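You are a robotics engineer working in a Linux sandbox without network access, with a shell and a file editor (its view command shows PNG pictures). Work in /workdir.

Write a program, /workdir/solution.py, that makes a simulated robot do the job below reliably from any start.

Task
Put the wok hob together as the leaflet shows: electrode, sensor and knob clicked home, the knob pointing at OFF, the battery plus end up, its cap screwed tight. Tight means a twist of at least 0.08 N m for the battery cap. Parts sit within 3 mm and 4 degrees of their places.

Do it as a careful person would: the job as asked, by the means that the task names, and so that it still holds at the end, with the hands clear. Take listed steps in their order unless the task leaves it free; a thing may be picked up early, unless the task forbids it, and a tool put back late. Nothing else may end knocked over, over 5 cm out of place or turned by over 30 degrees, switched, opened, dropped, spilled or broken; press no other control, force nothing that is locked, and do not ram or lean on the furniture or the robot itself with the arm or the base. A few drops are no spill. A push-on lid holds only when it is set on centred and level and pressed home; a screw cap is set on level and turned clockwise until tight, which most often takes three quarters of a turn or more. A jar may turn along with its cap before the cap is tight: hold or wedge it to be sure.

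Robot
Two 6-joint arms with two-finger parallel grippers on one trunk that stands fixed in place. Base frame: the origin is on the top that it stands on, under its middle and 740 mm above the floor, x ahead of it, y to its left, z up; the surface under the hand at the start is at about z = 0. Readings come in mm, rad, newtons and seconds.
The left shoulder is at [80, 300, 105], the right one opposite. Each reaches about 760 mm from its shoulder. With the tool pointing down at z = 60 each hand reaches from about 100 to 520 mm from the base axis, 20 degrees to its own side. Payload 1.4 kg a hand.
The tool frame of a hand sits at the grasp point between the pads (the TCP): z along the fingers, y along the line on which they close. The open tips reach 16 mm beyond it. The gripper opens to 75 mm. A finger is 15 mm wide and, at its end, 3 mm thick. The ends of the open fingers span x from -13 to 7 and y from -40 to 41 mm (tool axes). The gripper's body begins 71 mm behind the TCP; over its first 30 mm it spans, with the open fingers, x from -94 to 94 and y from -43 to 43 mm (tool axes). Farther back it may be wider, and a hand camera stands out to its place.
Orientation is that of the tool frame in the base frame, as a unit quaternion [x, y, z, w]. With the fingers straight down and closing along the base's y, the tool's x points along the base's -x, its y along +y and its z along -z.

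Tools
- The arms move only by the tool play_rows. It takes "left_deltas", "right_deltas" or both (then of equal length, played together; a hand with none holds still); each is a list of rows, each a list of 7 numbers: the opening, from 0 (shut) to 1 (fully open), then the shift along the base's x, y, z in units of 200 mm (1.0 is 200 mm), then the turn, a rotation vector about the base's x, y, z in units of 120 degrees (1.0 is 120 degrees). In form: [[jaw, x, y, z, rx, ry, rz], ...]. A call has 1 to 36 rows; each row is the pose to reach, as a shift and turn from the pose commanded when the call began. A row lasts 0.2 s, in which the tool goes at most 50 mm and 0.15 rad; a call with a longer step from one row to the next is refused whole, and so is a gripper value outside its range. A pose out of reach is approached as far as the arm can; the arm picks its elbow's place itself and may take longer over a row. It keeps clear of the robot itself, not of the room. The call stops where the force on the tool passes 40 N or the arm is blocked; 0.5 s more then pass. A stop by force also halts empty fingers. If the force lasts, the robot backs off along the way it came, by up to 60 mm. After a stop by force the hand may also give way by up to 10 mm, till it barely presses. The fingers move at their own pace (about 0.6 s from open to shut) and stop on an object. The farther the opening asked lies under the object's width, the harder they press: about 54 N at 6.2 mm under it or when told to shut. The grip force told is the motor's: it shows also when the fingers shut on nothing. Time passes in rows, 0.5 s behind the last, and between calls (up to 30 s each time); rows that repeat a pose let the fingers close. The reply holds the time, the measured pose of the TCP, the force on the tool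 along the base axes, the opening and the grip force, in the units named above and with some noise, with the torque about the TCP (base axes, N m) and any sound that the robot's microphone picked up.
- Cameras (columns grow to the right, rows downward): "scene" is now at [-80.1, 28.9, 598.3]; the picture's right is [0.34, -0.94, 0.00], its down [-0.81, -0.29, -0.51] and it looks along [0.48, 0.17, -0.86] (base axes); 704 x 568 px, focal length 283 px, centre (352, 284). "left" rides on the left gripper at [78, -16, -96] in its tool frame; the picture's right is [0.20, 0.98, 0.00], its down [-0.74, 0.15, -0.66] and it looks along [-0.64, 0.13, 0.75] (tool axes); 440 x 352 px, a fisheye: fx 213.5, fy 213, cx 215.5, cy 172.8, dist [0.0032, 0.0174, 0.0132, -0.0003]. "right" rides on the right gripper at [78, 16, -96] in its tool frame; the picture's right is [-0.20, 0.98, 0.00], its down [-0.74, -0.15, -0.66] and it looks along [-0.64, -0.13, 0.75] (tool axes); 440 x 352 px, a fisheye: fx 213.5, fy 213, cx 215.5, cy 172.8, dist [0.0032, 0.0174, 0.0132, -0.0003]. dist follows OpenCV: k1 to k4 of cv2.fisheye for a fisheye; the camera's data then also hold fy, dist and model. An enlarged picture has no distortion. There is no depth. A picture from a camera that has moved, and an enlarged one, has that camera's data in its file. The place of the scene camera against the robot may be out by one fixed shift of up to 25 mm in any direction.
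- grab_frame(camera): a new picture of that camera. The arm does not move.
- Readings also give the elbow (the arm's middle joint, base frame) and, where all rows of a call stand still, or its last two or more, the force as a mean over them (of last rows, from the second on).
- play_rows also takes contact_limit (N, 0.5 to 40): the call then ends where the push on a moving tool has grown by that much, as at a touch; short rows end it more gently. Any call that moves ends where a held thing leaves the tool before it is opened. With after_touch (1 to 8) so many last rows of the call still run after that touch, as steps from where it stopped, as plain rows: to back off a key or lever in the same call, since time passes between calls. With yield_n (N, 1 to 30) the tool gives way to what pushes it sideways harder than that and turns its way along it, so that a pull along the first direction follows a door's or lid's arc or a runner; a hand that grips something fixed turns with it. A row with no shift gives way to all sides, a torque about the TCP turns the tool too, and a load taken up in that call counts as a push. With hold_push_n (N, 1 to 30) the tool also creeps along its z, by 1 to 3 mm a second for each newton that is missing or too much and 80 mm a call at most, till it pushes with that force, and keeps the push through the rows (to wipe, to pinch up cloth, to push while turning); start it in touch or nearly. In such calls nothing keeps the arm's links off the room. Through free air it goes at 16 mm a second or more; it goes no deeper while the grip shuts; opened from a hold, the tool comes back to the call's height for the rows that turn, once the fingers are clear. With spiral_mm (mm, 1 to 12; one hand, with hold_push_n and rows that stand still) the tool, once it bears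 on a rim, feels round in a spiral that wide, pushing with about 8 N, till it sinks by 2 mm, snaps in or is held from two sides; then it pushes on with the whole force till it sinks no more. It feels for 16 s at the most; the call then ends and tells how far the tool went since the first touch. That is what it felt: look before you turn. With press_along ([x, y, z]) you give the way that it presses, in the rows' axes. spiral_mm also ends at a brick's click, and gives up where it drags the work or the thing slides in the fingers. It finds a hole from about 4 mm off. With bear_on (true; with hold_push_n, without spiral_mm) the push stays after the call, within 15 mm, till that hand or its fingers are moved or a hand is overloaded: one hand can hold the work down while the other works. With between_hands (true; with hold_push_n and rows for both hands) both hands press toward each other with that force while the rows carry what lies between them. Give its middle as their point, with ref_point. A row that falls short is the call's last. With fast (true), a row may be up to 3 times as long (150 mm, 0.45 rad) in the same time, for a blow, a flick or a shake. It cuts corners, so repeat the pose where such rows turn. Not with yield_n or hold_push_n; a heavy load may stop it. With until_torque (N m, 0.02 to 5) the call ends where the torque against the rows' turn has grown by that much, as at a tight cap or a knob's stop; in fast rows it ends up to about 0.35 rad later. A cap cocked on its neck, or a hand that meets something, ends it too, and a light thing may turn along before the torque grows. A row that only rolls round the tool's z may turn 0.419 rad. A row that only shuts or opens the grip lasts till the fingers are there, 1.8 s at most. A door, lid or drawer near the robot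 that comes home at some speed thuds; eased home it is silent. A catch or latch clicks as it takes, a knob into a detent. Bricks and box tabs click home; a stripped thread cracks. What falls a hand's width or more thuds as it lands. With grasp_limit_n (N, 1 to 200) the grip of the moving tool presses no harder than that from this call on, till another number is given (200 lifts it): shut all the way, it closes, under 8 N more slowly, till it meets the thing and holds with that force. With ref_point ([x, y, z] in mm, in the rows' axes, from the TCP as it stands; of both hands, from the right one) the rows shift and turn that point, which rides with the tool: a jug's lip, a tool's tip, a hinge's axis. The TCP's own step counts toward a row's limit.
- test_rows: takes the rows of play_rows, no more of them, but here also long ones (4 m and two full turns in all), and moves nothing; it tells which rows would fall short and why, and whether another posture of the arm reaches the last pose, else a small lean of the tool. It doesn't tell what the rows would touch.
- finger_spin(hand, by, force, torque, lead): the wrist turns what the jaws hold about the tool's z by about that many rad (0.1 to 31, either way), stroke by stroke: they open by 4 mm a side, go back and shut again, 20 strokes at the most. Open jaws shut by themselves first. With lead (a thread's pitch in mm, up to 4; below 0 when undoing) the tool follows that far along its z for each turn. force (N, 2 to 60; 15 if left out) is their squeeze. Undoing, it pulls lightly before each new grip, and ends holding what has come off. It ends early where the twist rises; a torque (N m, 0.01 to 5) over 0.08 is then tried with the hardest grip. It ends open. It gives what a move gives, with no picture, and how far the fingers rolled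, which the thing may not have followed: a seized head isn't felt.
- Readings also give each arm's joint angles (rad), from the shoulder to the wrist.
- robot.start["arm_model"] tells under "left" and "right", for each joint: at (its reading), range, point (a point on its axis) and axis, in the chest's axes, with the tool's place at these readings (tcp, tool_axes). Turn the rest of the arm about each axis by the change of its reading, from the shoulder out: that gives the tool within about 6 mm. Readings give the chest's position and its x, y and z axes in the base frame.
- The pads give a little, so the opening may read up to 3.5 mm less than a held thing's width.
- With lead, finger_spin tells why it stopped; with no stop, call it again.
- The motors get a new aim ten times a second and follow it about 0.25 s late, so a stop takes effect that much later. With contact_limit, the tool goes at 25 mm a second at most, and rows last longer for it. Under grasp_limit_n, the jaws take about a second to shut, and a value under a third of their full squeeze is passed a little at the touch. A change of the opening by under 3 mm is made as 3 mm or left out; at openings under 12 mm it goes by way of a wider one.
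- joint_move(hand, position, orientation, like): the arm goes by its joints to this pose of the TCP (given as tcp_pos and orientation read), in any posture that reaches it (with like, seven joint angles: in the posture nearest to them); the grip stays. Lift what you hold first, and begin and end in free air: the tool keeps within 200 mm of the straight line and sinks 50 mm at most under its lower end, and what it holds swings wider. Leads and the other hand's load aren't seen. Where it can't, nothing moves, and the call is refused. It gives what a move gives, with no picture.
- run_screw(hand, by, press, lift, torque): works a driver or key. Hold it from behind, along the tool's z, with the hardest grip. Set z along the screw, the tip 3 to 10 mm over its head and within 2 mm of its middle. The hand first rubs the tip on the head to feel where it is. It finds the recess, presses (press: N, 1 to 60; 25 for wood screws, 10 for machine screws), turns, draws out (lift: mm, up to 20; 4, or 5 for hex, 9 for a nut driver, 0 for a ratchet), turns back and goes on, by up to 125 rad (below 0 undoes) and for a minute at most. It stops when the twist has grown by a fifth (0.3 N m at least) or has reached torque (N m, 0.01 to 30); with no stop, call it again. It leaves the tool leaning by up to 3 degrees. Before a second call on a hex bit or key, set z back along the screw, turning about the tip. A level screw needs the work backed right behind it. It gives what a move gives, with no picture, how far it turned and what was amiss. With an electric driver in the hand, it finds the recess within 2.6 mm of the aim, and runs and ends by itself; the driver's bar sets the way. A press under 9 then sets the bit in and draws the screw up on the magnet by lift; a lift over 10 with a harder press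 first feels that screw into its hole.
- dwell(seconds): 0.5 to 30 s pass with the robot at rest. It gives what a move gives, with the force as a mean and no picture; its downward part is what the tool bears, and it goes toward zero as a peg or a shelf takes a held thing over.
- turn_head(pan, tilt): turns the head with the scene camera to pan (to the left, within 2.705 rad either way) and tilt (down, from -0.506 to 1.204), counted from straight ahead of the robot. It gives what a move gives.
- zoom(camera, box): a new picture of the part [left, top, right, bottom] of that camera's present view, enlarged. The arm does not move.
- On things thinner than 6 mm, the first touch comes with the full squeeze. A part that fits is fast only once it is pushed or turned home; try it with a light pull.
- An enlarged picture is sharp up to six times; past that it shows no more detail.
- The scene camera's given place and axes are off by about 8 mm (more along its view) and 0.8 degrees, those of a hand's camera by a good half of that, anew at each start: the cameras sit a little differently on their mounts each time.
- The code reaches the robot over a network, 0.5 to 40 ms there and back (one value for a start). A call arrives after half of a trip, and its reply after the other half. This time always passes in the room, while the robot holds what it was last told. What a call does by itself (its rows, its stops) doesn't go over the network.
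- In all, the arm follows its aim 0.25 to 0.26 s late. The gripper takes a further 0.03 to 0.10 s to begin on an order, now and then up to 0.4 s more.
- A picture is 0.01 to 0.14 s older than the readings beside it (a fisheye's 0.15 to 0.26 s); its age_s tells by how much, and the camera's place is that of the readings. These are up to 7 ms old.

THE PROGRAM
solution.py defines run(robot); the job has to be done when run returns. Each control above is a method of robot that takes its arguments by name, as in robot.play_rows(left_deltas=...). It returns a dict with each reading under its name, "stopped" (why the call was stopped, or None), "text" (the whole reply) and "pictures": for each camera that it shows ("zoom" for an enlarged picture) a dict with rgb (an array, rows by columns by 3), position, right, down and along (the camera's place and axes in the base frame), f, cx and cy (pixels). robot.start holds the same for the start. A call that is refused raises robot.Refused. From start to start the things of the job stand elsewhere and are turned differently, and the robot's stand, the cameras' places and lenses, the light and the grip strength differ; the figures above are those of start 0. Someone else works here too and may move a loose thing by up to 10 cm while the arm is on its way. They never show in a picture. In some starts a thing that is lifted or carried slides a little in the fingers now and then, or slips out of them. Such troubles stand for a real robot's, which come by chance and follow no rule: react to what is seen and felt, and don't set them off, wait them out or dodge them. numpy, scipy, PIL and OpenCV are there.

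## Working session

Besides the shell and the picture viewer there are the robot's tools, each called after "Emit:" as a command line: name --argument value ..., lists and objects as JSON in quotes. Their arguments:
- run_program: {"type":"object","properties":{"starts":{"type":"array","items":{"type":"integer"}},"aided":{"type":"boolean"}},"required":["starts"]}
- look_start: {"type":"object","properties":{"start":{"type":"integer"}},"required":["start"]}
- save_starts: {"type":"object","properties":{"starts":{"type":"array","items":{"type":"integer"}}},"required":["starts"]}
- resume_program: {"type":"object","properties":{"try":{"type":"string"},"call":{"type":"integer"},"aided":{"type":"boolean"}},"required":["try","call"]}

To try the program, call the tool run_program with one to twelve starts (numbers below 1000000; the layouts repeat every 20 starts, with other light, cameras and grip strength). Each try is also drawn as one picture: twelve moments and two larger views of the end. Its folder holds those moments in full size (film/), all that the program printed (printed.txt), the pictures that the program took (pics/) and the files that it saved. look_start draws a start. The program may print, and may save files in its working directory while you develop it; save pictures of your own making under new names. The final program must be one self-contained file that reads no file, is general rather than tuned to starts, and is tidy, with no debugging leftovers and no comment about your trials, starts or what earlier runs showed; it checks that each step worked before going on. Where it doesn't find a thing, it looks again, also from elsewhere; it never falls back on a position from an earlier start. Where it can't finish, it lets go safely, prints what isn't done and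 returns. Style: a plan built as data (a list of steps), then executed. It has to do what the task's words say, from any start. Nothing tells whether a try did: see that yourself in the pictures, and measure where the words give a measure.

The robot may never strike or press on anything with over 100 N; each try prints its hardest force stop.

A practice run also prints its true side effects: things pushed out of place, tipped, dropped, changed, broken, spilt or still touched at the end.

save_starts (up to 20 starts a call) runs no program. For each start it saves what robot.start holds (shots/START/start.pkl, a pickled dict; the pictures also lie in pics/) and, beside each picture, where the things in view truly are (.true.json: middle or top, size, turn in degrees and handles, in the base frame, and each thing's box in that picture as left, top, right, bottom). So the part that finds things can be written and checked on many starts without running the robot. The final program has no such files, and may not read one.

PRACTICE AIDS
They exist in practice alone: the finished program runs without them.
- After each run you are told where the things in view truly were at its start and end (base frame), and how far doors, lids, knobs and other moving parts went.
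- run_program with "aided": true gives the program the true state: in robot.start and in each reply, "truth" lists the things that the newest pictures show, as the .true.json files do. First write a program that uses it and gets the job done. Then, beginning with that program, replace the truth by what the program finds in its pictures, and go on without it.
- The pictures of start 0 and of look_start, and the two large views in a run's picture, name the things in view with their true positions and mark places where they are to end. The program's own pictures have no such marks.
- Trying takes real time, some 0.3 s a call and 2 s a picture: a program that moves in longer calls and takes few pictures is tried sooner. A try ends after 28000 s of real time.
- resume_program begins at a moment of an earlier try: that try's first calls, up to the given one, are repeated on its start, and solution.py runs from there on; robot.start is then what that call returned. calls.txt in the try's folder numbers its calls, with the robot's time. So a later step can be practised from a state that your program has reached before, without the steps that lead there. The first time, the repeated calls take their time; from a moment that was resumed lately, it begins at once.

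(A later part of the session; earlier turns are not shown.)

```bash
cd /workdir/src; cat a_geom.py b_shapes.py
```

```text
"""Assembles the wok hob: finds each part with the cameras, carries it to its seat and checks it there."""
import itertools
import re
from contextlib import suppress
from dataclasses import dataclass, field, replace

import cv2
import numpy as np
from scipy.linalg import block_diag
from scipy.spatial import ConvexHull
from scipy.spatial.transform import Rotation

# ---------------------------------------------------------------- poses (mm, rad)

DEG = np.pi / 180
X, Y, Z = np.eye(3)
norm = np.linalg.norm


def unit(v):
    v = np.asarray(v, float)
    return v / (norm(v, axis=-1, keepdims=True) + 1e-12)


def rot(vector):
    return cv2.Rodrigues(np.asarray(vector, float))[0]


def rotvec(R):
    v = np.array([R[2, 1] - R[1, 2], R[0, 2] - R[2, 0], R[1, 0] - R[0, 1]]) / 2
    s, c = norm(v), (R[0, 0] + R[1, 1] + R[2, 2] - 1) / 2
    if c < -0.99:
        return Rotation.from_matrix(R).as_rotvec()
    return v if s < 1e-9 else v * np.arctan2(s, c) / s


def pose(R=None, p=(0, 0, 0)):
    T = np.eye(4)
    if R is not None:
        T[:3, :3] = R
    T[:3, 3] = p
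    return T


def inv(T):
    return pose(T[:3, :3].T, -T[:3, :3].T @ T[:3, 3])


def apply(T, points):
    return np.asarray(points, float) @ T[:3, :3].T + T[:3, 3]


def nudge(v):
    """The pose made of the shift v[:3] and the turn v[3:]."""
    return pose(rot(v[3:6]), v[:3])


def moved(T, shift=(0, 0, 0), turn=(0, 0, 0)):
    """T shifted along, and turned in place about, the outer frame's axes."""
    return pose(rot(turn) @ T[:3, :3], T[:3, 3] + shift)


def gap(A, B):
    """The shift and turn with which moved() takes A to B."""
    return np.concatenate([B[:3, 3] - A[:3, 3], rotvec(B[:3, :3] @ A[:3, :3].T)])


def straight(A, B, stride):
    """Poses that lead from A to B, at most stride mm apart; a radian counts as 200 mm."""
    way = gap(A, B)
    count = int(max(norm(way[:3]), 200 * norm(way[3:])) / stride) + 1
    return [moved(A, *np.split(way * i / count, 2)) for i in range(1, count + 1)]


def swing(a, b):
    """The smallest turn that takes direction a to direction b."""
    axis = np.cross(a, b)
    angle = np.arctan2(norm(axis), np.dot(a, b))
    return unit(axis if norm(axis) > 1e-9 else np.cross(a, [0.6, 0.8, 0.01])) * angle


def wrap(angle, period=2 * np.pi):
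    return (angle + period / 2) % period - period / 2


def first(pair):
    return pair[0]


def heading(v):
    return np.arctan2(v[1], v[0])


# ---------------------------------------------------------------- solids

def straight_edge(p, q, count, outline):
    return p + np.outer((np.arange(count) + 0.5) / count, q - p), np.tile(unit(q - p), (count, 1)), np.full(count, outline)


class Lathe:
    """A solid of revolution about an upright axis, given by its outline of (radius, height) corners."""

    def __init__(self, outline, paint, at=(0, 0)):
        self.outline, self.paint = np.array(outline, float), paint
        self.at = np.array([at[0], at[1], 0.0])
        (self.r0, self.z0), (self.r1, self.z1) = self.outline.T, np.roll(self.outline, -1, 0).T
        self.flat = np.abs(self.z1 - self.z0) < 1e-6
        self.wall = ~self.flat & (self.r0 + self.r1 > 0)
        faces = unit(np.stack([self.z1 - self.z0, self.r0 - self.r1], 1))
        self.rims = [(r, z, np.array(pair)) for (r, z), *pair in zip(self.outline, faces, np.roll(faces, 1, 0)) if r]
        self.centre = self.at + Z * (self.z0.min() + self.z0.max()) / 2
        self.reach = np.hypot(self.r0.max(), np.ptp(self.z0) / 2)

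    def edges(self, eye, count):
        """Points and directions of the edges seen from eye, and whether each is on an outline or only a crease."""
        found, eye = [], eye - self.at
        for r, z, faces in self.rims:
            a = np.linspace(0, 2 * np.pi, max(10, count(2 * np.pi * r)), endpoint=False)
            facing = faces @ [eye[0] * np.cos(a) + eye[1] * np.sin(a) - r, eye[2] - z + 0 * a] > 0
            outline = facing[0] != facing[1]
            if faces[0] @ faces[1] > 0.85:
                a, outline = a[outline], outline[outline]
            found.append((np.stack([r * np.cos(a), r * np.sin(a), z + 0 * a], 1) + self.at,
                          np.stack([-np.sin(a), np.cos(a), 0 * a], 1), outline))
        for r0, z0, r1, z1 in zip(*(v[self.wall] for v in (self.r0, self.z0, self.r1, self.z1))):
            c = (r0 + (r1 - r0) * (eye[2] - z0) / (z1 - z0)) / (norm(eye[:2]) + 1e-9)
            n = count(np.hypot(r1 - r0, z1 - z0) * (abs(c) < 0.98))
            for side in (-1, 1) if n else ():
                a = heading(eye) + side * np.arccos(np.clip(c, -1, 1))
                p, q = (self.at + (r * np.cos(a), r * np.sin(a), z) for r, z in ((r0, z0), (r1, z1)))
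                found.append(straight_edge(p, q, n, True))
        return found

    def hit(self, eye, rays):
        """How far each ray goes until it meets the solid."""
        o, dz = eye - self.at, rays[:, 2:]
        dd, od, oo = (rays[:, :2] ** 2).sum(1)[:, None], (rays[:, :2] @ o[:2])[:, None], o[:2] @ o[:2]
        with np.errstate(all='ignore'):
            r0, r1 = self.r0[self.flat], self.r1[self.flat]
            t = (self.z0[self.flat] - o[2]) / dz
            r = np.sqrt(oo + 2 * t * od + t * t * dd)
            found = [np.where((t > 0) & ((r - r0) * (r - r1) <= 0), t, np.inf)]
            r0, z0, r1, z1 = (v[self.wall] for v in (self.r0, self.z0, self.r1, self.z1))
            slope = (r1 - r0) / (z1 - z0)
            here = r0 + slope * (o[2] - z0)
            a, b = dd - (slope * dz) ** 2, od - here * slope * dz
            root = np.sqrt(b * b - a * (oo - here ** 2))
            for t in ((-b - root) / a, (-b + root) / a):
                z = o[2] + t * dz
                found.append(np.where((t > 0) & ((z - z0) * (z - z1) <= 0), t, np.inf))
        return np.hstack(found).min(1)

    def distance(self, points):
        """Distance of points from the surface, below zero inside."""
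        r, z = norm(points[:, :2] - self.at[:2], axis=1)[:, None], points[:, 2:]
        real = self.flat | self.wall
        r0, z0, dr, dz = self.r0[real], self.z0[real], (self.r1 - self.r0)[real], (self.z1 - self.z0)[real]
        s = np.clip(((r - r0) * dr + (z - z0) * dz) / (dr * dr + dz * dz), 0, 1)
        near = np.sqrt(((r - r0 - s * dr) ** 2 + (z - z0 - s * dz) ** 2).min(1))
        crossed = ((z0 > z) != (z0 + dz > z)) & (r < r0 + dr * (z - z0) / (dz + 1e-12))
        return np.where(crossed.sum(1) % 2, -near, near)

    def skin(self, spacing):
        """Points spread over the surface."""
        points = []
        for p, q in zip(self.outline, np.roll(self.outline, -1, 0)):
            for r, z in np.linspace(p, q, int(norm(q - p) / spacing * (p[0] + q[0] > 0)) + 1, endpoint=False):
                a = np.linspace(0, 2 * np.pi, int(2 * np.pi * r / spacing) + 1 + 3 * (r > 2), endpoint=False)
                points.append(np.stack([r * np.cos(a), r * np.sin(a), z + 0 * a], 1))
        return np.vstack(points) + self.at


class Block:
    """A convex solid, given by its corners."""

    def __init__(self, corners, paint):
        self.corners, self.paint = np.array(corners, float), paint
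        hull = ConvexHull(self.corners)
        self.planes = np.unique(hull.equations.round(6), axis=0)
        self.ridges = [(*self.corners[np.intersect1d(hull.simplices[i], hull.simplices[j])], hull.equations[[i, j], :3])
                       for i, row in enumerate(hull.neighbors) for j in row
                       if i < j and hull.equations[i, :3] @ hull.equations[j, :3] < 0.97]
        self.centre = self.corners.mean(0)
        self.reach = norm(self.corners - self.centre, axis=1).max()

    def edges(self, eye, count):
        ridges = [(p, q, np.prod(faces @ (eye - p)) < 0, faces[0] @ faces[1] < 0.7) for p, q, faces in self.ridges]
        return [straight_edge(p, q, max(1, count(norm(q - p))), outline)
                for p, q, outline, sharp in ridges if outline or sharp]

    def hit(self, eye, rays):
        slope = rays @ self.planes[:, :3].T + 1e-12
        t = -(self.planes[:, :3] @ eye + self.planes[:, 3]) / slope
        enter, leave = np.where(slope < 0, t, -np.inf).max(1), np.where(slope > 0, t, np.inf).min(1)
        return np.where((enter < leave) & (enter > 0), enter, np.inf)

    def distance(self, points):
        return (points @ self.planes[:, :3].T + self.planes[:, 3]).max(1)

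    def skin(self, spacing):
        points = [self.corners] + [edge[0] for edge in self.edges(Z, lambda length: int(length / spacing))]
        for a, b, c in self.corners[ConvexHull(self.corners).simplices]:
            n = int(2 * max(norm(b - a), norm(c - a)) / spacing) + 1
            points.append([a + (i * (b - a) + j * (c - a)) / n for i in range(n) for j in range(n - i)])
        return np.vstack(points)


def box(xs, ys, zs, paint, T=np.eye(4)):
    return Block(apply(T, list(itertools.product(xs, ys, zs))), paint)


def rounded_box(xs, ys, zs, paint, radius):
    corners = itertools.product(*((low + radius, high - radius) for low, high in (xs, ys, zs)))
    return Block([c + radius * unit(way) for c in corners for way in itertools.product((-1, 0, 1), repeat=3)], paint)


def skin(solids, spacing):
    """Points over the outside of some solids, about spacing apart."""
    points = np.vstack([s.skin(spacing) for s in solids])
    points = points[np.min([s.distance(points) for s in solids], 0) > -0.5]
    kept = []
    while len(points):
        kept.append(points[0])
        points = points[norm(points - points[0], axis=1) > 0.7 * spacing]
    return np.array(kept)


def distance(things, points, enough):
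    """Distance of each point from the nearest solid, told up to enough; things is a list of (solids, pose)."""
    flat = points.reshape(-1, 3)
    result, squares = np.full(len(flat), float(enough)), (flat * flat).sum(1)
    for solids, T in things:
        for solid in solids:
            c = apply(T, solid.centre)
            near = np.flatnonzero(squares - 2 * (flat @ c) < (solid.reach + enough) ** 2 - c @ c)
            if len(near):
                result[near] = np.minimum(result[near], solid.distance(apply(inv(T), flat[near])))
    return result.reshape(points.shape[:-1])


def cast(things, eye, rays):
    """Depth and number of the first solid along each ray; things is a list of (solids, pose)."""
    depth, which = np.full(len(rays), np.inf), np.full(len(rays), -1)
    for number, (solid, T) in enumerate((s, T) for solids, T in things for s in solids):
        to = apply(T, solid.centre) - eye
        beyond = to @ to - solid.reach ** 2
        near = np.flatnonzero(rays @ to > (np.sqrt(beyond) if beyond > 0 else -np.inf))
        if len(near):
            t = solid.hit(apply(inv(T), eye), rays[near] @ T[:3, :3])
            closer = t < depth[near]
            depth[near[closer]], which[near[closer]] = t[closer], number
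    return depth, which


# ---------------------------------------------------------------- the hob, its parts and the gripper
# The world frame is the hob's: on the table under the middle of the case, x toward its back, y to the left.

WORLD = np.eye(4)
BURNER, SPINDLE, WELL = (35.25, 0), (-100, -75), (-100, 75)
WHITE_SOCKET, BRASS_SOCKET = (-10.8, 44.05), (-10.8, -44.05)


def tube(inner, outer, low, high, paint, at=(0, 0), bevel=0.0):
    top = [(outer, high - bevel), (outer - bevel, high)] if bevel else [(outer, high)]
    top += [(inner + bevel, high), (inner, high - bevel)] if bevel and inner else [(inner, high)]
    return Lathe([(inner, low), (outer, low), *top], paint, at)


def ring(inner, outer, high, paint, bevel=0.6):
    top = tube(inner, outer, 0, high, paint, bevel=bevel).outline[2:]
    return Lathe([(inner, 0), (outer - bevel, 0), (outer, bevel), *top], paint)


HOB = [box((-138, 138), (-125, 125), (26.2, 72), 'cream'),
       tube(0, 83.2, 72, 78, 'steel', BURNER, 3.2),
       tube(15.4, 23, 78, 92, 'steel', BURNER, 0.6),
       tube(3.7, 8, 78, 88, 'white', WHITE_SOCKET, 0.6),
       tube(4.7, 8, 78, 88, 'brass', BRASS_SOCKET, 0.6),
       tube(0, 4, 72, 94, 'brass', SPINDLE, 1),
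       tube(7.7, 10.75, 72, 83, 'black', WELL, 0.6)]
BOARD = [box((-154.7, 155), (-400, 400), (0, 11.7), 'wood'), box((-143, -107), (-385, -235), (12, 26), 'wood')]
UNDER_BOARD = [box((-154.7, 155), (-400, 400), (-60, 12), None)]
HOLDER_HOLES = ((-125, -255, 17), (-125, -310, 17), (-125, -365, 12))
KEEP_CLEAR = [box((225, 600), (-900, 900), (0, 290), None), box((340, 600), (-1200, 1200), (0, 900), None),
              box((-150, 170), (-640, -400), (0, 82), None), box((-110, 130), (-620, -415), (0, 120), None),
              box((-115, 170), (455, 640), (0, 45), None), box((-250, 400), (630, 1100), (0, 90), None)]

ELECTRODE = [Lathe([(0, 0), (2.5, 0), (3.5, 1), (3.5, 9), (6.2, 9), (6.2, 25), (4, 29), (0, 29)], 'white'),
             tube(0, 1.2, 29, 35, 'steel', bevel=0.7)]
SENSOR = [Lathe([(0, 0), (3.5, 0), (4.5, 1), (4.5, 9), (6.5, 9), (6.5, 22), (0, 22)], 'brass'),
          Lathe([(0, 22), (3, 22), (3, 31), (1, 37), (0, 37)], 'copper')]
BURNER_HEAD = [Lathe([(0, 0), (13.5, 0), (15, 1.5), (15, 13.3), (48, 13.3), (48, 18.3), (34.2, 18.3), (34.2, 20.3),
                      (32, 22.5), (0, 22.5)], 'steel'), tube(10.4, 16, 22.5, 39.8, 'steel')]
FLAME_RING = [ring(35, 48.1, 14.1, 'brass')]
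RING_COVER = [Lathe([(30, 0), (33.5, 0), (34.4, 0.9), (34.4, 6.8), (50, 6.8), (50, 13.9), (49.6, 14.4), (30.5, 14.4),
                     (30, 13.9)], 'black')]
CROWN = [Lathe([(0, 0), (8.5, 0), (10, 1.5), (10, 10), (19, 10), (19, 21.4), (18.4, 22), (13, 22), (12.4, 21.4),
                (12.4, 13.7), (0, 13.7)], 'brass')]
CROWN_COVER = [Lathe([(0, 0), (10.5, 0), (12, 1.5), (12, 7), (21, 7), (21, 14), (17, 16), (0, 16)], 'black')]
COLLAR = [ring(4.5, 24, 8.9, 'red')]
BATTERY = [tube(0, 7, 0, 37, 'green'), tube(6.9, 7, 37, 49.3, 'copper'), tube(0, 6.9, 37, 49.3, 'green'),
           tube(0, 2.7, 49.3, 50.5, 'steel')]
KNOB = [Lathe([(0, 0), (18.4, 0), (19, 0.6), (19, 11.7), (16, 15.1), (0, 15.1)], 'black'),
        rounded_box((-16.5, 16.5), (-5.55, 5.55), (8, 26.7), 'black', 2.15),
        box((0, 15.15), (-2.6, 2.6), (22, 26.95), 'white')]
CAP = [Lathe([(11.2, 0), (14.4, 0), (15.1, 0.7), (15.1, 21.8), (11.2, 21.8)], 'black'),
       tube(0, 15, 21.8, 25.1, 'black', bevel=1)]
WOK_STAND = [tube(85, 93, 0, 13.5, 'black')] + [
    box(radii, (-3.15, 3.15), heights, 'black', pose(rot(Z * angle * DEG)))
    for angle in (45, 135, 225, 315) for radii, heights in (((86, 93.4), (13.5, 61.8)), ((40.2, 93.4), (61.8, 73.7)))]

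# A finger's cross-sections along the tool's z: z, span in x, span in y from the pad outward.
FINGER_SECTIONS = ((15.7, (-6.5, 5), (0, 2)), (-15, (-34, 5), (0, 6.5)), (-30, (-50, 5), (1, 13)),
                   (-53, (-90, 5), (3, 23.5)), (-68, (-92, 5), (3, 23.5)))
FINGER = [Block([(x, y, z) for z, xs, ys in pair for x in xs for y in ys], 'black')
          for pair in zip(FINGER_SECTIONS, FINGER_SECTIONS[1:])]
PALM = [box((-94, 7), (-48, 48), (-97, -66), 'black'), tube(0, 31, -195, -97, 'black', (-44, 0))]
CAMERA_CASE = box((-14, 14), (-14, 14), (-29, -1), 'black')
MAST_FOOT = tube(0, 62, -20, 20, 'black', (20, 0))
PAD = np.array([-0.5, 0, 10.0])     # the middle of a fingertip's pad in the tool's frame
FULL_OPENING = 75.0


def finger_poses(opening):
    return pose(p=Y * opening / 2), pose(np.diag([1, -1, 1]), -Y * opening / 2)
```

```bash
cd /workdir/src; cat c_vision.py
```

```text
# ---------------------------------------------------------------- pictures and edge fitting

class View:
    """A picture with its lens; `told` is the camera's pose as read, `T` the best guess of the true one."""

    def __init__(self, picture, camera):
        self.camera = camera
        self.rgb = np.asarray(picture['rgb'], np.float32)
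        self.size = np.array(self.rgb.shape[1::-1])
        self.focal = np.array([picture['f'], picture.get('fy', picture['f'])], float)
        self.centre = np.array([picture['cx'], picture['cy']], float) - 0.5
        self.bend = picture.get('dist') if picture.get('model') == 'fisheye' else None
        u, _, vt = np.linalg.svd(np.array([picture['right'], picture['down'], picture['along']], float).T)
        self.T = self.told = pose(u @ vt, picture['position'])
        self.smooth = cv2.GaussianBlur(self.rgb, (0, 0), 0.7)

    def stretch(self, angle):
        return 1 + sum(k * angle ** (2 * i + 2) for i, k in enumerate(self.bend))

    def lens(self, p):
        """Pixels of points given in the camera's frame."""
        if self.bend is None:
            return p[..., :2] / np.maximum(p[..., 2:], 1e-3) * self.focal + self.centre
        r = norm(p[..., :2], axis=-1, keepdims=True) + 1e-9
        angle = np.arctan2(r, p[..., 2:])
        return p[..., :2] / r * angle * self.stretch(angle) * self.focal + self.centre

    def pixels(self, points):
        return self.lens(apply(inv(self.T), points))

    def rays(self, pixels):
        p = (np.asarray(pixels, float) - self.centre) / self.focal
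        ahead = np.ones(p.shape[:-1] + (1,))
        if self.bend is not None:
            angle = r = norm(p, axis=-1, keepdims=True) + 1e-9
            for _ in range(8):
                angle = r / self.stretch(angle)
            p, ahead = p / r * np.sin(angle), np.cos(angle)
        return unit(np.concatenate([p, ahead], -1)) @ self.T[:3, :3].T

    def on_level(self, pixels, height):
        rays, eye = self.rays(pixels), self.T[:3, 3]
        return eye + rays * (height - eye[2]) / np.minimum(rays[..., 2:], -1e-3)

    def shrunk(self, by):
        return cv2.resize(self.smooth, None, fx=1 / by, fy=1 / by, interpolation=cv2.INTER_AREA)

    def shows(self, pixels, margin=3):
        inside = ((pixels > margin) & (pixels < self.size - 1 - margin)).all(-1)
        if self.bend is not None:
            inside &= norm((pixels - self.centre) / self.focal, axis=-1) < 1.02
        return inside


def stitch(views, low, high, scale=2.0):
    """One view straight down, at scale pixels a mm from corner low to corner high, made of views from one place."""
    eye = views[0].T[:3, 3]
    width, height = (np.subtract(high, low)[::-1] * scale).astype(int)
    cx, cy = (high - eye[:2])[::-1] * scale
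    picture = dict(rgb=np.zeros((height, width, 3), np.float32), f=scale * eye[2], cx=cx, cy=cy,
                   right=-Y, down=-X, along=-Z, position=eye)
    blank, best = View(picture, None), np.zeros((height, width), np.float32)
    for view in views:
        marks = np.float32([(3, 3), (5, 3), (5, 5), (3, 5)] * view.size / 8)
        warp = cv2.getPerspectiveTransform(marks, np.float32(blank.pixels(eye + 100 * view.rays(marks))))
        inland = np.float32(np.minimum.outer(*(np.bartlett(n) for n in view.size[::-1])))
        inland, rgb = (cv2.warpPerspective(image, warp, (width, height)) for image in (inland, view.rgb))
        better = inland > best
        picture['rgb'][better], best[better] = rgb[better], inland[better]
    return View(picture, views[0].camera)


def grid(low, high, counts):
    """The middles of so many equal cells between two corners."""
    return np.stack(np.meshgrid(*(np.linspace(a, b, 2 * n + 1)[1::2] for a, b, n in zip(low, high, counts))), -1)


def sample(image, pixels):
    pixels = np.asarray(pixels, np.float32)
    return cv2.remap(image, pixels[..., 0], pixels[..., 1], cv2.INTER_LINEAR, borderMode=cv2.BORDER_REPLICATE)


def grain(image):
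    """Two maps that tell the direction of the edges in an image, much alike for weak and strong ones."""
    image = np.log(cv2.GaussianBlur(image, (0, 0), 0.8) + 40)
    gx, gy = cv2.Sobel(image, -1, 1, 0) / 8, cv2.Sobel(image, -1, 0, 1) / 8
    size = (gx * gx + gy * gy).sum(2) + 0.025 ** 2
    return [cv2.GaussianBlur(f.sum(2) / size, (0, 0), 0.8) for f in (gx * gx - gy * gy, 2 * gx * gy)]


def shifted_sums(image, pixels, weights, reach):
    """The weighted sum of an image over some pixels, for each shift of them by up to reach."""
    steps = np.arange(-reach, reach + 1)
    u, v = (np.clip(p.astype(int)[:, None] + steps, 0, n - 1) for p, n in zip(pixels.T, image.shape[::-1]))
    return np.tensordot(np.float32(weights), image[v[:, :, None], u[:, None]], 1)


def peaks(score, apart):
    """The pixels at which a map is highest within so many pixels, the highest first."""
    v, u = np.nonzero(score == cv2.dilate(score, np.ones((2 * apart + 1, 2 * apart + 1))))
    return np.stack([u, v], 1)[np.argsort(-score[v, u])]


class Trace:
    """The edges of some solids that a view shows, and the picture's edges that lie near them."""

    def __init__(self, view, solids, T, blockers=(), spacing=5.0):
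        """T and the blockers' poses are in the camera's frame."""
        self.view, self.things = view, [(solids, T), *blockers]
        eye = inv(T)[:3, 3]
        edges = []
        for solid in solids:
            step = spacing * max(norm(solid.centre - eye), 60) / view.focal[0]
            edges += solid.edges(eye, lambda length: int(min(length / step, 30 + length / step / 4, 220) + 0.5))
        points, along, outline = map(np.concatenate, zip(*edges))
        p = apply(T, points)
        keep = np.flatnonzero(view.shows(view.lens(p)) & (p[:, 2] > 15))
        p = p[keep]
        keep = keep[(cast(self.things, np.zeros(3), unit(p))[0] > norm(p, axis=1) - 0.4)
                    & (norm(np.cross(along[keep] @ T[:3, :3].T, unit(p)), axis=1) > 0.25)]
        self.points, self.along, self.outline = points[keep], along[keep], outline[keep]
        self.at = view.lens(apply(T, self.points))
        self.tangent = unit(view.lens(apply(T, self.points + 0.05 * self.along)) - self.at)
        self.normal = self.tangent[:, ::-1] * [1, -1]

    def search(self, reach):
        """Finds the strongest picture edges across each model edge, within reach pixels."""
        self.offsets, self.strength = np.zeros((2, len(self.at), 4))
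        if not len(self.at):
            return
        steps = np.arange(-int(reach) - 2, int(reach) + 3)
        line = self.at[:, None] + steps[:, None] * self.normal[:, None]
        colour = sum(sample(self.view.smooth, line + k * self.tangent[:, None]) for k in (-1.5, 0, 1.5)) / 3
        slope = norm(colour[:, 2:] - colour[:, :-2], axis=2)
        a, b, c = slope[:, :-2], slope[:, 1:-1], slope[:, 2:]
        contrast = (b - 3) / (colour[:, 2:-2].mean(2) + 50)
        strength = np.where((b > a) & (b >= c) & (contrast > 0.025), contrast / (np.abs(contrast) + 0.12), 0)
        place = steps[2:-2] + 0.5 * (a - c) / np.minimum(a - 2 * b + c, -1e-6)
        best = np.argsort(-strength, axis=1)[:, :4]
        self.strength = np.take_along_axis(strength, best, 1)
        self.offsets = np.where(self.strength > 0, np.take_along_axis(place, best, 1), 1e3)

    def across(self, T):
        return ((self.view.lens(apply(T, self.points)) - self.at) * self.normal).sum(1)

    def match(self, across, scale):
        """The miss of each edge point against its likeliest picture edge, and the weight of that pairing."""
        miss = self.offsets - across[:, None]
        weight = self.strength / (1 + (miss / scale) ** 2) ** 2
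        rows, best = np.arange(len(miss)), weight.argmax(1)
        return miss[rows, best], weight[rows, best]

    def support(self):
        """For each edge point, whether the picture has an edge there."""
        self.search(3)
        return ((np.abs(self.offsets) < 1.2) & (self.strength > 0.22)).any(1)

    def tally(self):
        """How many outline points the picture bears out, of how many, and how far all the edges speak for the pose.

        Outline points between like paints are less missed."""
        borne = self.support()
        missed = self.outline & ~borne
        paints = np.array([solid.paint for solids, _ in self.things for solid in solids] + [None])
        rays = (self.view.rays((self.at + side * self.normal)[missed]) @ self.view.T[:3, :3] for side in (-2, 2))
        alike = np.equal(*(paints[cast(self.things, np.zeros(3), side)[1]] for side in rays))
        return (self.outline & borne).sum(), self.outline.sum() - 0.6 * alike.sum(), (borne - 0.3).sum()

    def agreement(self, grain, shrink, reach):
        """How well the edges lie along the grain of the shrunk picture, for each shift of up to reach of its pixels."""
        nx, ny = self.normal.T
        return sum(shifted_sums(field, (self.at + 0.5) / shrink, weights, reach)
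                   for field, weights in zip(grain, (nx * nx - ny * ny, 2 * nx * ny))) / max(len(nx), 1)

    def slides(self, reach, count=1):
        """The shifts in the picture, up to reach pixels, at which the edges match best."""
        shrink = max(1.0, reach / 30)
        reach = int(np.ceil(reach / shrink))
        score = self.agreement(grain(self.view.shrunk(shrink)), shrink, reach)
        return [(peak - reach) * shrink for peak in peaks(score, 2)[:count]]


@dataclass
class Sight:
    """Solids expected in a view. place(x) is their pose in the camera's frame for the unknowns x."""
    view: View
    solids: list
    place: object
    blockers: object = lambda x: ()
    weight: float = 1.0
    scale: float = 1.0      # pixels for each unit of the reach of a search


@dataclass
class Fit:
    x: np.ndarray
    spread: np.ndarray
    borne: np.ndarray       # for each sight, how many of the expected outline points the picture bears out
    counts: np.ndarray
    evidence: np.ndarray

    @property
    def share(self):
        return self.borne.sum() / max(self.counts.sum(), 1)


EDGE_NOISE = 1.0


def fit_edges(sights, prior, start=None, reaches=(10, 5, 3)):
    """Finds the unknowns (zero on average, with covariance or deviations prior) that lay the models on the pictures."""
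    prior = np.asarray(prior, float)
    stiffness = np.diag(prior ** -2.0) if prior.ndim == 1 else np.linalg.inv(prior)
    x = np.zeros(len(prior)) if start is None else np.array(start, float)
    for reach in reaches:
        traces = [Trace(s.view, s.solids, s.place(x), s.blockers(x)) for s in sights]
        slopes = []
        for s, trace in zip(sights, traces):
            trace.search(max(3, reach * s.scale))
            slopes.append(np.stack([trace.across(s.place(x + step)) for step in 1e-5 * np.eye(len(x))], 1) / 1e-5)
        step = np.zeros(len(x))
        for narrow in np.geomspace(0.6, 0.2, 8):
            A, b = stiffness.copy(), -stiffness @ (x + step)
            for s, trace, J in zip(sights, traces, slopes):
                miss, weight = trace.match(J @ step, max(0.8, narrow * max(3, reach * s.scale)))
                weight = weight * s.weight / EDGE_NOISE ** 2
                A, b = A + J.T @ (J * weight[:, None]), b + J.T @ (weight * miss)
            step += np.linalg.solve(A, b)
        x = x + step
    tallies = [Trace(s.view, s.solids, s.place(x), s.blockers(x)).tally() for s in sights]
    return Fit(x, np.linalg.inv(A), *np.transpose(tallies))
```

```bash
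cd /workdir/src; cat d_arm.py
```

```text
# ---------------------------------------------------------------- arms

class Trouble(Exception):
    """A step that didn't work out."""


MISHAPS = (Trouble, ValueError, cv2.error)      # the last two: a picture or a posture with which nothing can be computed


def link(axis, angle, shift):
    """Poses that shift and then turn about one of their own axes, for an array of angles."""
    T = np.zeros(np.shape(angle) + (4, 4))
    i, j = (axis + 1) % 3, (axis + 2) % 3
    T[..., axis, axis] = T[..., 3, 3] = 1
    T[..., i, i] = T[..., j, j] = np.cos(angle)
    T[..., j, i], T[..., i, j], T[..., :3, 3] = np.sin(angle), -np.sin(angle), shift
    return T


def place(frames, points):
    """The points as carried by each of many frames."""
    return np.asarray(points, float) @ np.swapaxes(frames[..., :3, :3], -1, -2) + frames[..., None, :3, 3]


class Kinematics:
    """An arm's links, and the errors between its readings and its true pose, learnt from its camera's views."""

    JOINTS, AXES = [0, 1, 3, 4, 5, 6], (2, 1, 1, 1, 0, 2)
    SHOULDER, UPPER, FORE, WRIST, TOOL = (20, 0, 105), 264, (-60, 0, 245.1), 74.1, np.array([44.1, 0, 166.25])
    MASSES = ((1, 1.47, (0, 0, 132)), (2, 0.98, (-30, 0, 122)), (3, 0.47, (-28, 0, 52)), (4, 0.4, (0, 0, 35)),
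              (5, 0.75, (9, 0, 71)))
    BASE, ZERO, SAG, MOUNT = (slice(i, i + 6) for i in range(0, 24, 6))

    def __init__(self, hand, start):
        self.hand, self.side = hand, 1 if hand == 'right' else -1
        model = start['arm_model'][hand]
        self.low, self.high = np.array(model['range'])[self.JOINTS].T
        self.foot = np.array([*model['point'][0][:2], 0.0])
        self.signs = np.array([self.side, 1, 1, 1, self.side, self.side])
        self.told_mount = inv(self.told_pose(start)) @ View(start['pictures'][hand], hand).told
        self.stand = self.trim = np.eye(4)
        self.usual = np.zeros(24)
        self.usual[self.SAG] = np.array([0.04, 0.04, 0.02, 0.25, 0.25, 0.25]) * DEG
        self.doubt = np.diag(np.r_[20, 20, 4, np.array([0.5, 0.8, 1, 0.7, 0.6, 1, 3, 2, 1.5]) * DEG,
                                   np.array([0.01, 0.03, 0.05, 0.15, 0.2, 0.2]) * DEG,
                                   5, 5, 5, np.full(3, 0.7 * DEG)] ** 2)
        self.errors, self.spread, self.fixes = self.usual.copy(), self.doubt, []

    def told_pose(self, reading):
        return pose(Rotation.from_quat(reading[self.hand + '_orientation']).as_matrix(), reading[self.hand + '_tcp_pos'])

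    def chain(self, q, T=np.eye(4)):
        """The frames of the six links and of the tool, for one or many sets of joint angles."""
        angles = (q - [0, 0, 0, 0, np.pi / 2, 0]) * self.signs
        frames = []
        for i, shift in enumerate((self.foot, self.SHOULDER, Z * self.UPPER, self.FORE, Z * self.WRIST, 0)):
            T = T @ link(self.AXES[i], angles[..., i], shift)
            frames.append(T)
        return frames + [T @ pose(p=self.TOOL)]

    def jacobian(self, frames):
        axes = np.array([f[:3, a] for f, a in zip(frames, self.AXES)]) * self.signs[:, None]
        return np.vstack([np.cross(axes, [frames[6][:3, 3] - f[:3, 3] for f in frames[:6]]).T, axes.T])

    def weight_torque(self, q):
        frames, torque = self.chain(q), np.zeros(np.shape(q))
        for k, mass, centre in self.MASSES:
            centre = place(frames[k], [centre])[..., 0, :]
            for i in range(1, k + 1):
                arm, axis = centre - frames[i][..., :3, 3], frames[i][..., :3, self.AXES[i]]
                torque[..., i] += 0.00981 * mass * (arm[..., 0] * axis[..., 1] - arm[..., 1] * axis[..., 0])
        return torque * self.signs

    def base(self, errors=None):
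        """The robot's base frame in the world, as this arm has it."""
        errors = self.errors if errors is None else errors
        return self.trim @ self.stand @ pose(p=self.foot) @ nudge(errors[self.BASE]) @ pose(p=-self.foot)

    def frames(self, q, errors=None, torque=None):
        """The true frames in the world for joint angles as read."""
        errors = self.errors if errors is None else errors
        torque = self.weight_torque(q) if torque is None else torque
        return self.chain(q + errors[self.ZERO] + errors[self.SAG] * torque, self.base(errors))

    def mount(self, errors=None):
        return self.told_mount @ nudge((self.errors if errors is None else errors)[self.MOUNT])

    def ideal_joints(self, T):
        R = T[..., :3, :3]
        wrist = T[..., :3, 3] - R @ self.TOOL - self.foot
        yaw = np.arctan2(wrist[..., 1], wrist[..., 0])
        R = link(2, -yaw, 0)[..., :3, :3] @ R
        pitch = np.arctan2(R[..., 0, 2], R[..., 2, 2]) % (2 * np.pi)
        out = np.hypot(wrist[..., 0], wrist[..., 1]) - self.SHOULDER[0] - self.WRIST * np.sin(pitch)
        up = wrist[..., 2] - self.SHOULDER[2] - self.WRIST * np.cos(pitch)
        fore = norm(self.FORE)
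        with np.errstate(invalid='ignore'):
            bend = np.arccos((out ** 2 + up ** 2 - self.UPPER ** 2 - fore ** 2) / (2 * self.UPPER * fore))
        lift = np.arctan2(out, up) - np.arctan2(fore * np.sin(bend), self.UPPER + fore * np.cos(bend))
        elbow = bend - np.arctan2(self.FORE[0], self.FORE[2])
        angles = [yaw, lift, elbow, pitch - lift - elbow, -np.arcsin(np.clip(R[..., 1, 2], -1, 1)),
                  np.arctan2(R[..., 1, 0], R[..., 1, 1])]
        return np.stack(angles, -1) * self.signs + [0, 0, 0, 0, np.pi / 2, 0]

    def joints(self, T):
        """The readings at which the tool truly has the world pose T; not a number where it is out of reach."""
        q = self.ideal_joints(inv(self.base()) @ T) - self.errors[self.ZERO]
        return q - self.errors[self.SAG] * self.weight_torque(q)

    def slack(self, q):
        """How far the arm is from its joints' stops, from a straight elbow and from having its wrist over its foot."""
        low = np.maximum(self.low, [-9, -9, 0.45, -9, 0.25, -9])
        high = np.minimum(self.high, [9, 9, 9, 9, np.pi - 0.25, 9])
        pitch = np.cumsum(q[..., 1:4], -1)
        out = np.sin(pitch) @ [self.UPPER, self.FORE[2], self.WRIST] + np.cos(pitch[..., 1]) * self.FORE[0]
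        return np.nan_to_num(np.minimum(np.minimum(q - low, high - q).min(-1), (out - 55) / 150), nan=-1.0)

    def camera_slopes(self, q):
        """The camera's poses at the joint angles q, and how they change, in their own frames, with each error."""
        torque = self.weight_torque(q)
        poses = [self.frames(q, e, torque)[6] @ self.mount(e) for e in self.errors + 1e-6 * np.eye(25, 24, -1)]
        change = np.linalg.inv(poses[0]) @ np.array(poses[1:]) / 1e-6
        return poses[0], np.moveaxis(change[..., (0, 1, 2, 2, 0, 1), (3, 3, 3, 1, 2, 0)], 0, -1)

    def learn(self):
        """Fits the errors to all camera poses measured so far; poses that disagree with the rest count less."""
        q, seen, weights = (np.array(v) for v in zip(*self.fixes))
        stiffness, self.trim = np.linalg.inv(self.doubt), np.eye(4)
        for turn in range(4):
            poses, J = self.camera_slopes(q)
            miss = np.array([gap(np.eye(4), inv(a) @ b) for a, b in zip(poses, seen)])
            trust = 1 / (1 + (turn > 1) * np.einsum('ni,nij,nj->n', miss, weights, miss) / 20)
            JW = np.swapaxes(J, 1, 2) @ (weights * trust[:, None, None])
            self.spread = np.linalg.inv(stiffness + (JW @ J).sum(0))
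            self.errors = self.errors + self.spread @ (np.einsum('nij,nj->i', JW, miss)
                                                       - stiffness @ (self.errors - self.usual))


class Arm(Kinematics):
    """An arm's state, its bulk and its moves."""

    # Balls that cover the links: link, first centre, last centre, number, radius.
    LINK_BALLS = ((0, (5, 0, 25), (15, 0, 105), 3, 47), (1, (0, 0, 50), (0, 0, 170), 4, 30),
                  (1, (0, 0, 210), (0, 0, 264), 2, 48), (2, (-55, 0, 55), (-60, 0, 245), 6, 37),
                  (3, (-65, 0, 35), (-70, 0, 74), 2, 42), (5, (0, 0, 0), (0, 0, 50), 3, 34))

    STIFFNESS = np.array([80, 80, 80, 10, 10, 10])      # of the motors, N m a radian

    def __init__(self, link_to, hand, start):
        super().__init__(hand, start)
        self.link = link_to
        self.aim, self.jaw, self.halted = self.told_pose(start), FULL_OPENING, False
        self.load, self.force, self.bias = None, np.zeros(3), np.zeros(6)
        self.radii = np.concatenate([[r] * n for *_, n, r in self.LINK_BALLS])
        self.footing = [box((-38, 38), (-102, 102), (-20, 20), 'black', pose(p=self.foot)), MAST_FOOT]
        self.stalk, self.skins = np.linspace((-20, 0, -135), apply(self.told_mount, -12 * Z), 7), {}
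        for fine, tip, rest in ((True, 4, 12), (False, 14, 26)):
            self.skins[fine] = (np.vstack([skin(FINGER[:1], tip), skin(FINGER[1:], rest)]),
                                np.vstack([skin(PALM[:1], 1.4 * rest), self.stalk,
                                           apply(self.told_mount, skin([CAMERA_CASE], rest))]))

    def read(self, name):
        return self.link.reading[f'{self.hand}_{name}']

    @property
    def opening(self):
        return float(self.read('opening'))

    @property
    def q(self):
        """The joint angles as read, sharpened by the finer reading of the tool's place."""
        q = np.array(self.read('joint angles'))[self.JOINTS]
        frames = self.chain(q)
        J, weight = self.jacobian(frames), np.repeat([0.1, 0.0007], 3) ** -2
        miss = gap(frames[6], self.told_pose(self.link.reading))
        return q + np.linalg.solve(J.T @ (J * weight[:, None]) + np.eye(6) / 0.0004 ** 2, J.T @ (weight * miss))

    @property
    def tool(self):
        q = self.q
        return self.frames(q, torque=self.weight_torque(q) - self.strain(q))[6]

    def balls(self, frames):
        return np.concatenate([place(frames[k], np.linspace(a, b, n)) for k, a, b, n, _ in self.LINK_BALLS], -2)

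    def hand_points(self, opening, fine):
        finger, rest = self.skins[fine]
        return np.vstack([apply(T, finger) for T in finger_poses(opening)] + [rest])

    def gripper(self, tool):
        return [(FINGER, tool @ T) for T in finger_poses(self.opening)] + [(PALM, tool)]

    def bulk(self):
        """The arm as things that hide others from a camera."""
        frames = self.frames(self.q)
        things = [([CAMERA_CASE], frames[6] @ self.mount())] + self.gripper(frames[6])
        for k, a, b, _, r in (*self.LINK_BALLS[:-1], (6, self.stalk[0], self.stalk[-2], 0, 10)):
            way = np.subtract(b, a)
            things.append(([tube(0, 0.9 * r, -0.7 * r, norm(way) + 0.7 * r, None)],
                           frames[k] @ pose(rot(swing(Z, unit(way))), a)))
        return things

    def play(self, poses):
        """Plays tool poses given in the frame of the readings."""
        for i in range(0, len(poses), 36):
            rows = [[self.jaw / FULL_OPENING, *gap(self.aim, T) / np.repeat([200, 120 * DEG], 3)]
                    for T in poses[i:i + 36]]
            reply = self.link.call('play_rows', **{self.hand + '_deltas': np.array(rows).tolist()})
            halt = reply['stopped'] or ''.join(re.findall('out of reach.*', reply['text']))
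            if halt:
                self.aim, self.force, self.bias, self.halted = self.told_pose(reply), np.zeros(3), np.zeros(6), True
                raise Trouble(f'the {self.hand} arm was halted: {halt}')
            self.aim = poses[i:i + 36][-1]

    def reset(self):
        """Forgets local corrections. At rest in free air, the arm also shows where a halt has left its aim."""
        self.trim, self.force, self.bias = np.eye(4), np.zeros(3), np.zeros(6)
        if self.halted:
            self.aim, self.halted = self.chain(self.q + self.give(self.q))[6], False

    def follow(self, corners, pace=1.0, rest=1):
        """Goes straight, in joint angles, through the corners, easing in and out."""
        corners = np.array([self.ideal_joints(self.aim), *corners])
        if not np.isfinite(corners[0]).all():
            corners[0] = self.q
        way = np.vstack([np.linspace(a, b, 24, endpoint=False) for a, b in zip(corners, corners[1:])] + [corners[-1]])
        poses = self.chain(way)[6]
        steps = [gap(a, b) for a, b in zip(poses, poses[1:])]
        rows = np.cumsum([0] + [max(norm(s[:3]) / 42, norm(s[3:]) / 0.13) / pace + 1e-9 for s in steps])
        count = int(np.ceil(rows[-1] + min(rows[-1], 2)))
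        speed = np.minimum(np.minimum(np.arange(count), np.arange(count)[::-1]) + 1, 3)
        marks = np.cumsum(speed) / speed.sum() * rows[-1]
        poses = list(self.chain(np.stack([np.interp(marks, rows, a) for a in way.T], 1))[6])
        try:
            self.play(poses + poses[-1:] * rest)
        except Trouble:
            self.back_off(poses)
            raise

    def back_off(self, poses):
        """After a halt among these poses, goes back a little the way it came."""
        reached = np.argmin([norm(gap(T, self.aim) * np.repeat([1, 200], 3)) for T in poses])
        back = poses[:reached][:-4:-1]
        if back:
            with suppress(Trouble):
                self.play(straight(self.aim, back[0], 20) + back[1:])

    def strain(self, q):
        """The joints' torques with which the arm bears its load and pushes on what it touches."""
        frames = self.frames(q)
        forces = [(PAD, self.force)]
        if self.load is not None:
            forces.append((apply(self.load.in_hand, self.load.middle), self.load.weight * Z))
        wrench = sum(np.r_[force, np.cross(frames[6][:3, :3] @ point, force)] for point, force in forces)
        return self.jacobian(frames).T @ wrench / 1000

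    def give(self, q):
        """How far past q the motors have to be aimed, since they and the links yield to the strain."""
        return self.strain(q) * (1 / self.STIFFNESS + self.errors[self.SAG])

    def steer(self, tool, force=(0, 0, 0), rest=0, stride=10.0):
        """Goes straight to a nearby world pose of the tool, leaning on what it meets there with the given force."""
        q = self.joints(tool)
        if self.slack(q) < -0.01:
            raise Trouble(f'the {self.hand} arm is at the end of its reach')
        self.force = np.array(force, float)
        q = np.clip(q + self.bias + self.give(q), self.low + 0.005, self.high - 0.005)
        poses = straight(self.aim, self.chain(q)[6], stride)
        self.play(poses + poses[-1:] * rest)

    def correct(self, miss, point):
        """Takes a miss (shift of the point, turn) into the bias with which the arm is steered."""
        frames = self.frames(self.q)
        shift = miss[:3] + np.cross(miss[3:], frames[6][:3, 3] - point)
        J = self.jacobian(frames)
        bias = self.bias + np.linalg.solve(J, np.r_[shift, miss[3:]])
        self.bias = bias / max(1, norm(J[:3] @ bias) / 20)

    def settle(self, goal, held=np.eye(4), within=(0.5, 1.0)):
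        """Brings the frame held, which rides on the tool, to goal, within so many mm sideways and upward.

        Tells what is left of the miss. It doesn't go on pushing against something that is in the way."""
        misses = []
        for leniency in np.maximum(1, 0.2 * np.arange(1, 13)):
            self.steer(goal @ inv(held))
            miss = gap(self.tool @ held, goal)
            errors = norm(miss[:2]) / within[0], abs(miss[2]) / within[1], norm(miss[3:]) / DEG / max(within[0], 1)
            if max(errors) < leniency:
                break
            misses.append(miss[:3])
            if len(misses) > 2 and norm(sum(misses[-3:])) > 12 and norm(misses[-1]) > 0.75 * norm(misses[-3]):
                break
            self.correct(0.6 * miss * min(1, 10 / norm(miss[:3])), goal[:3, 3])
        note('settle', len(misses), miss[:3], miss[3:] / DEG)  # dev
        return miss[:3]

    def grip(self, opening):
        self.jaw = float(np.clip(opening, 0, FULL_OPENING))
        self.play([self.aim] * 2)
```

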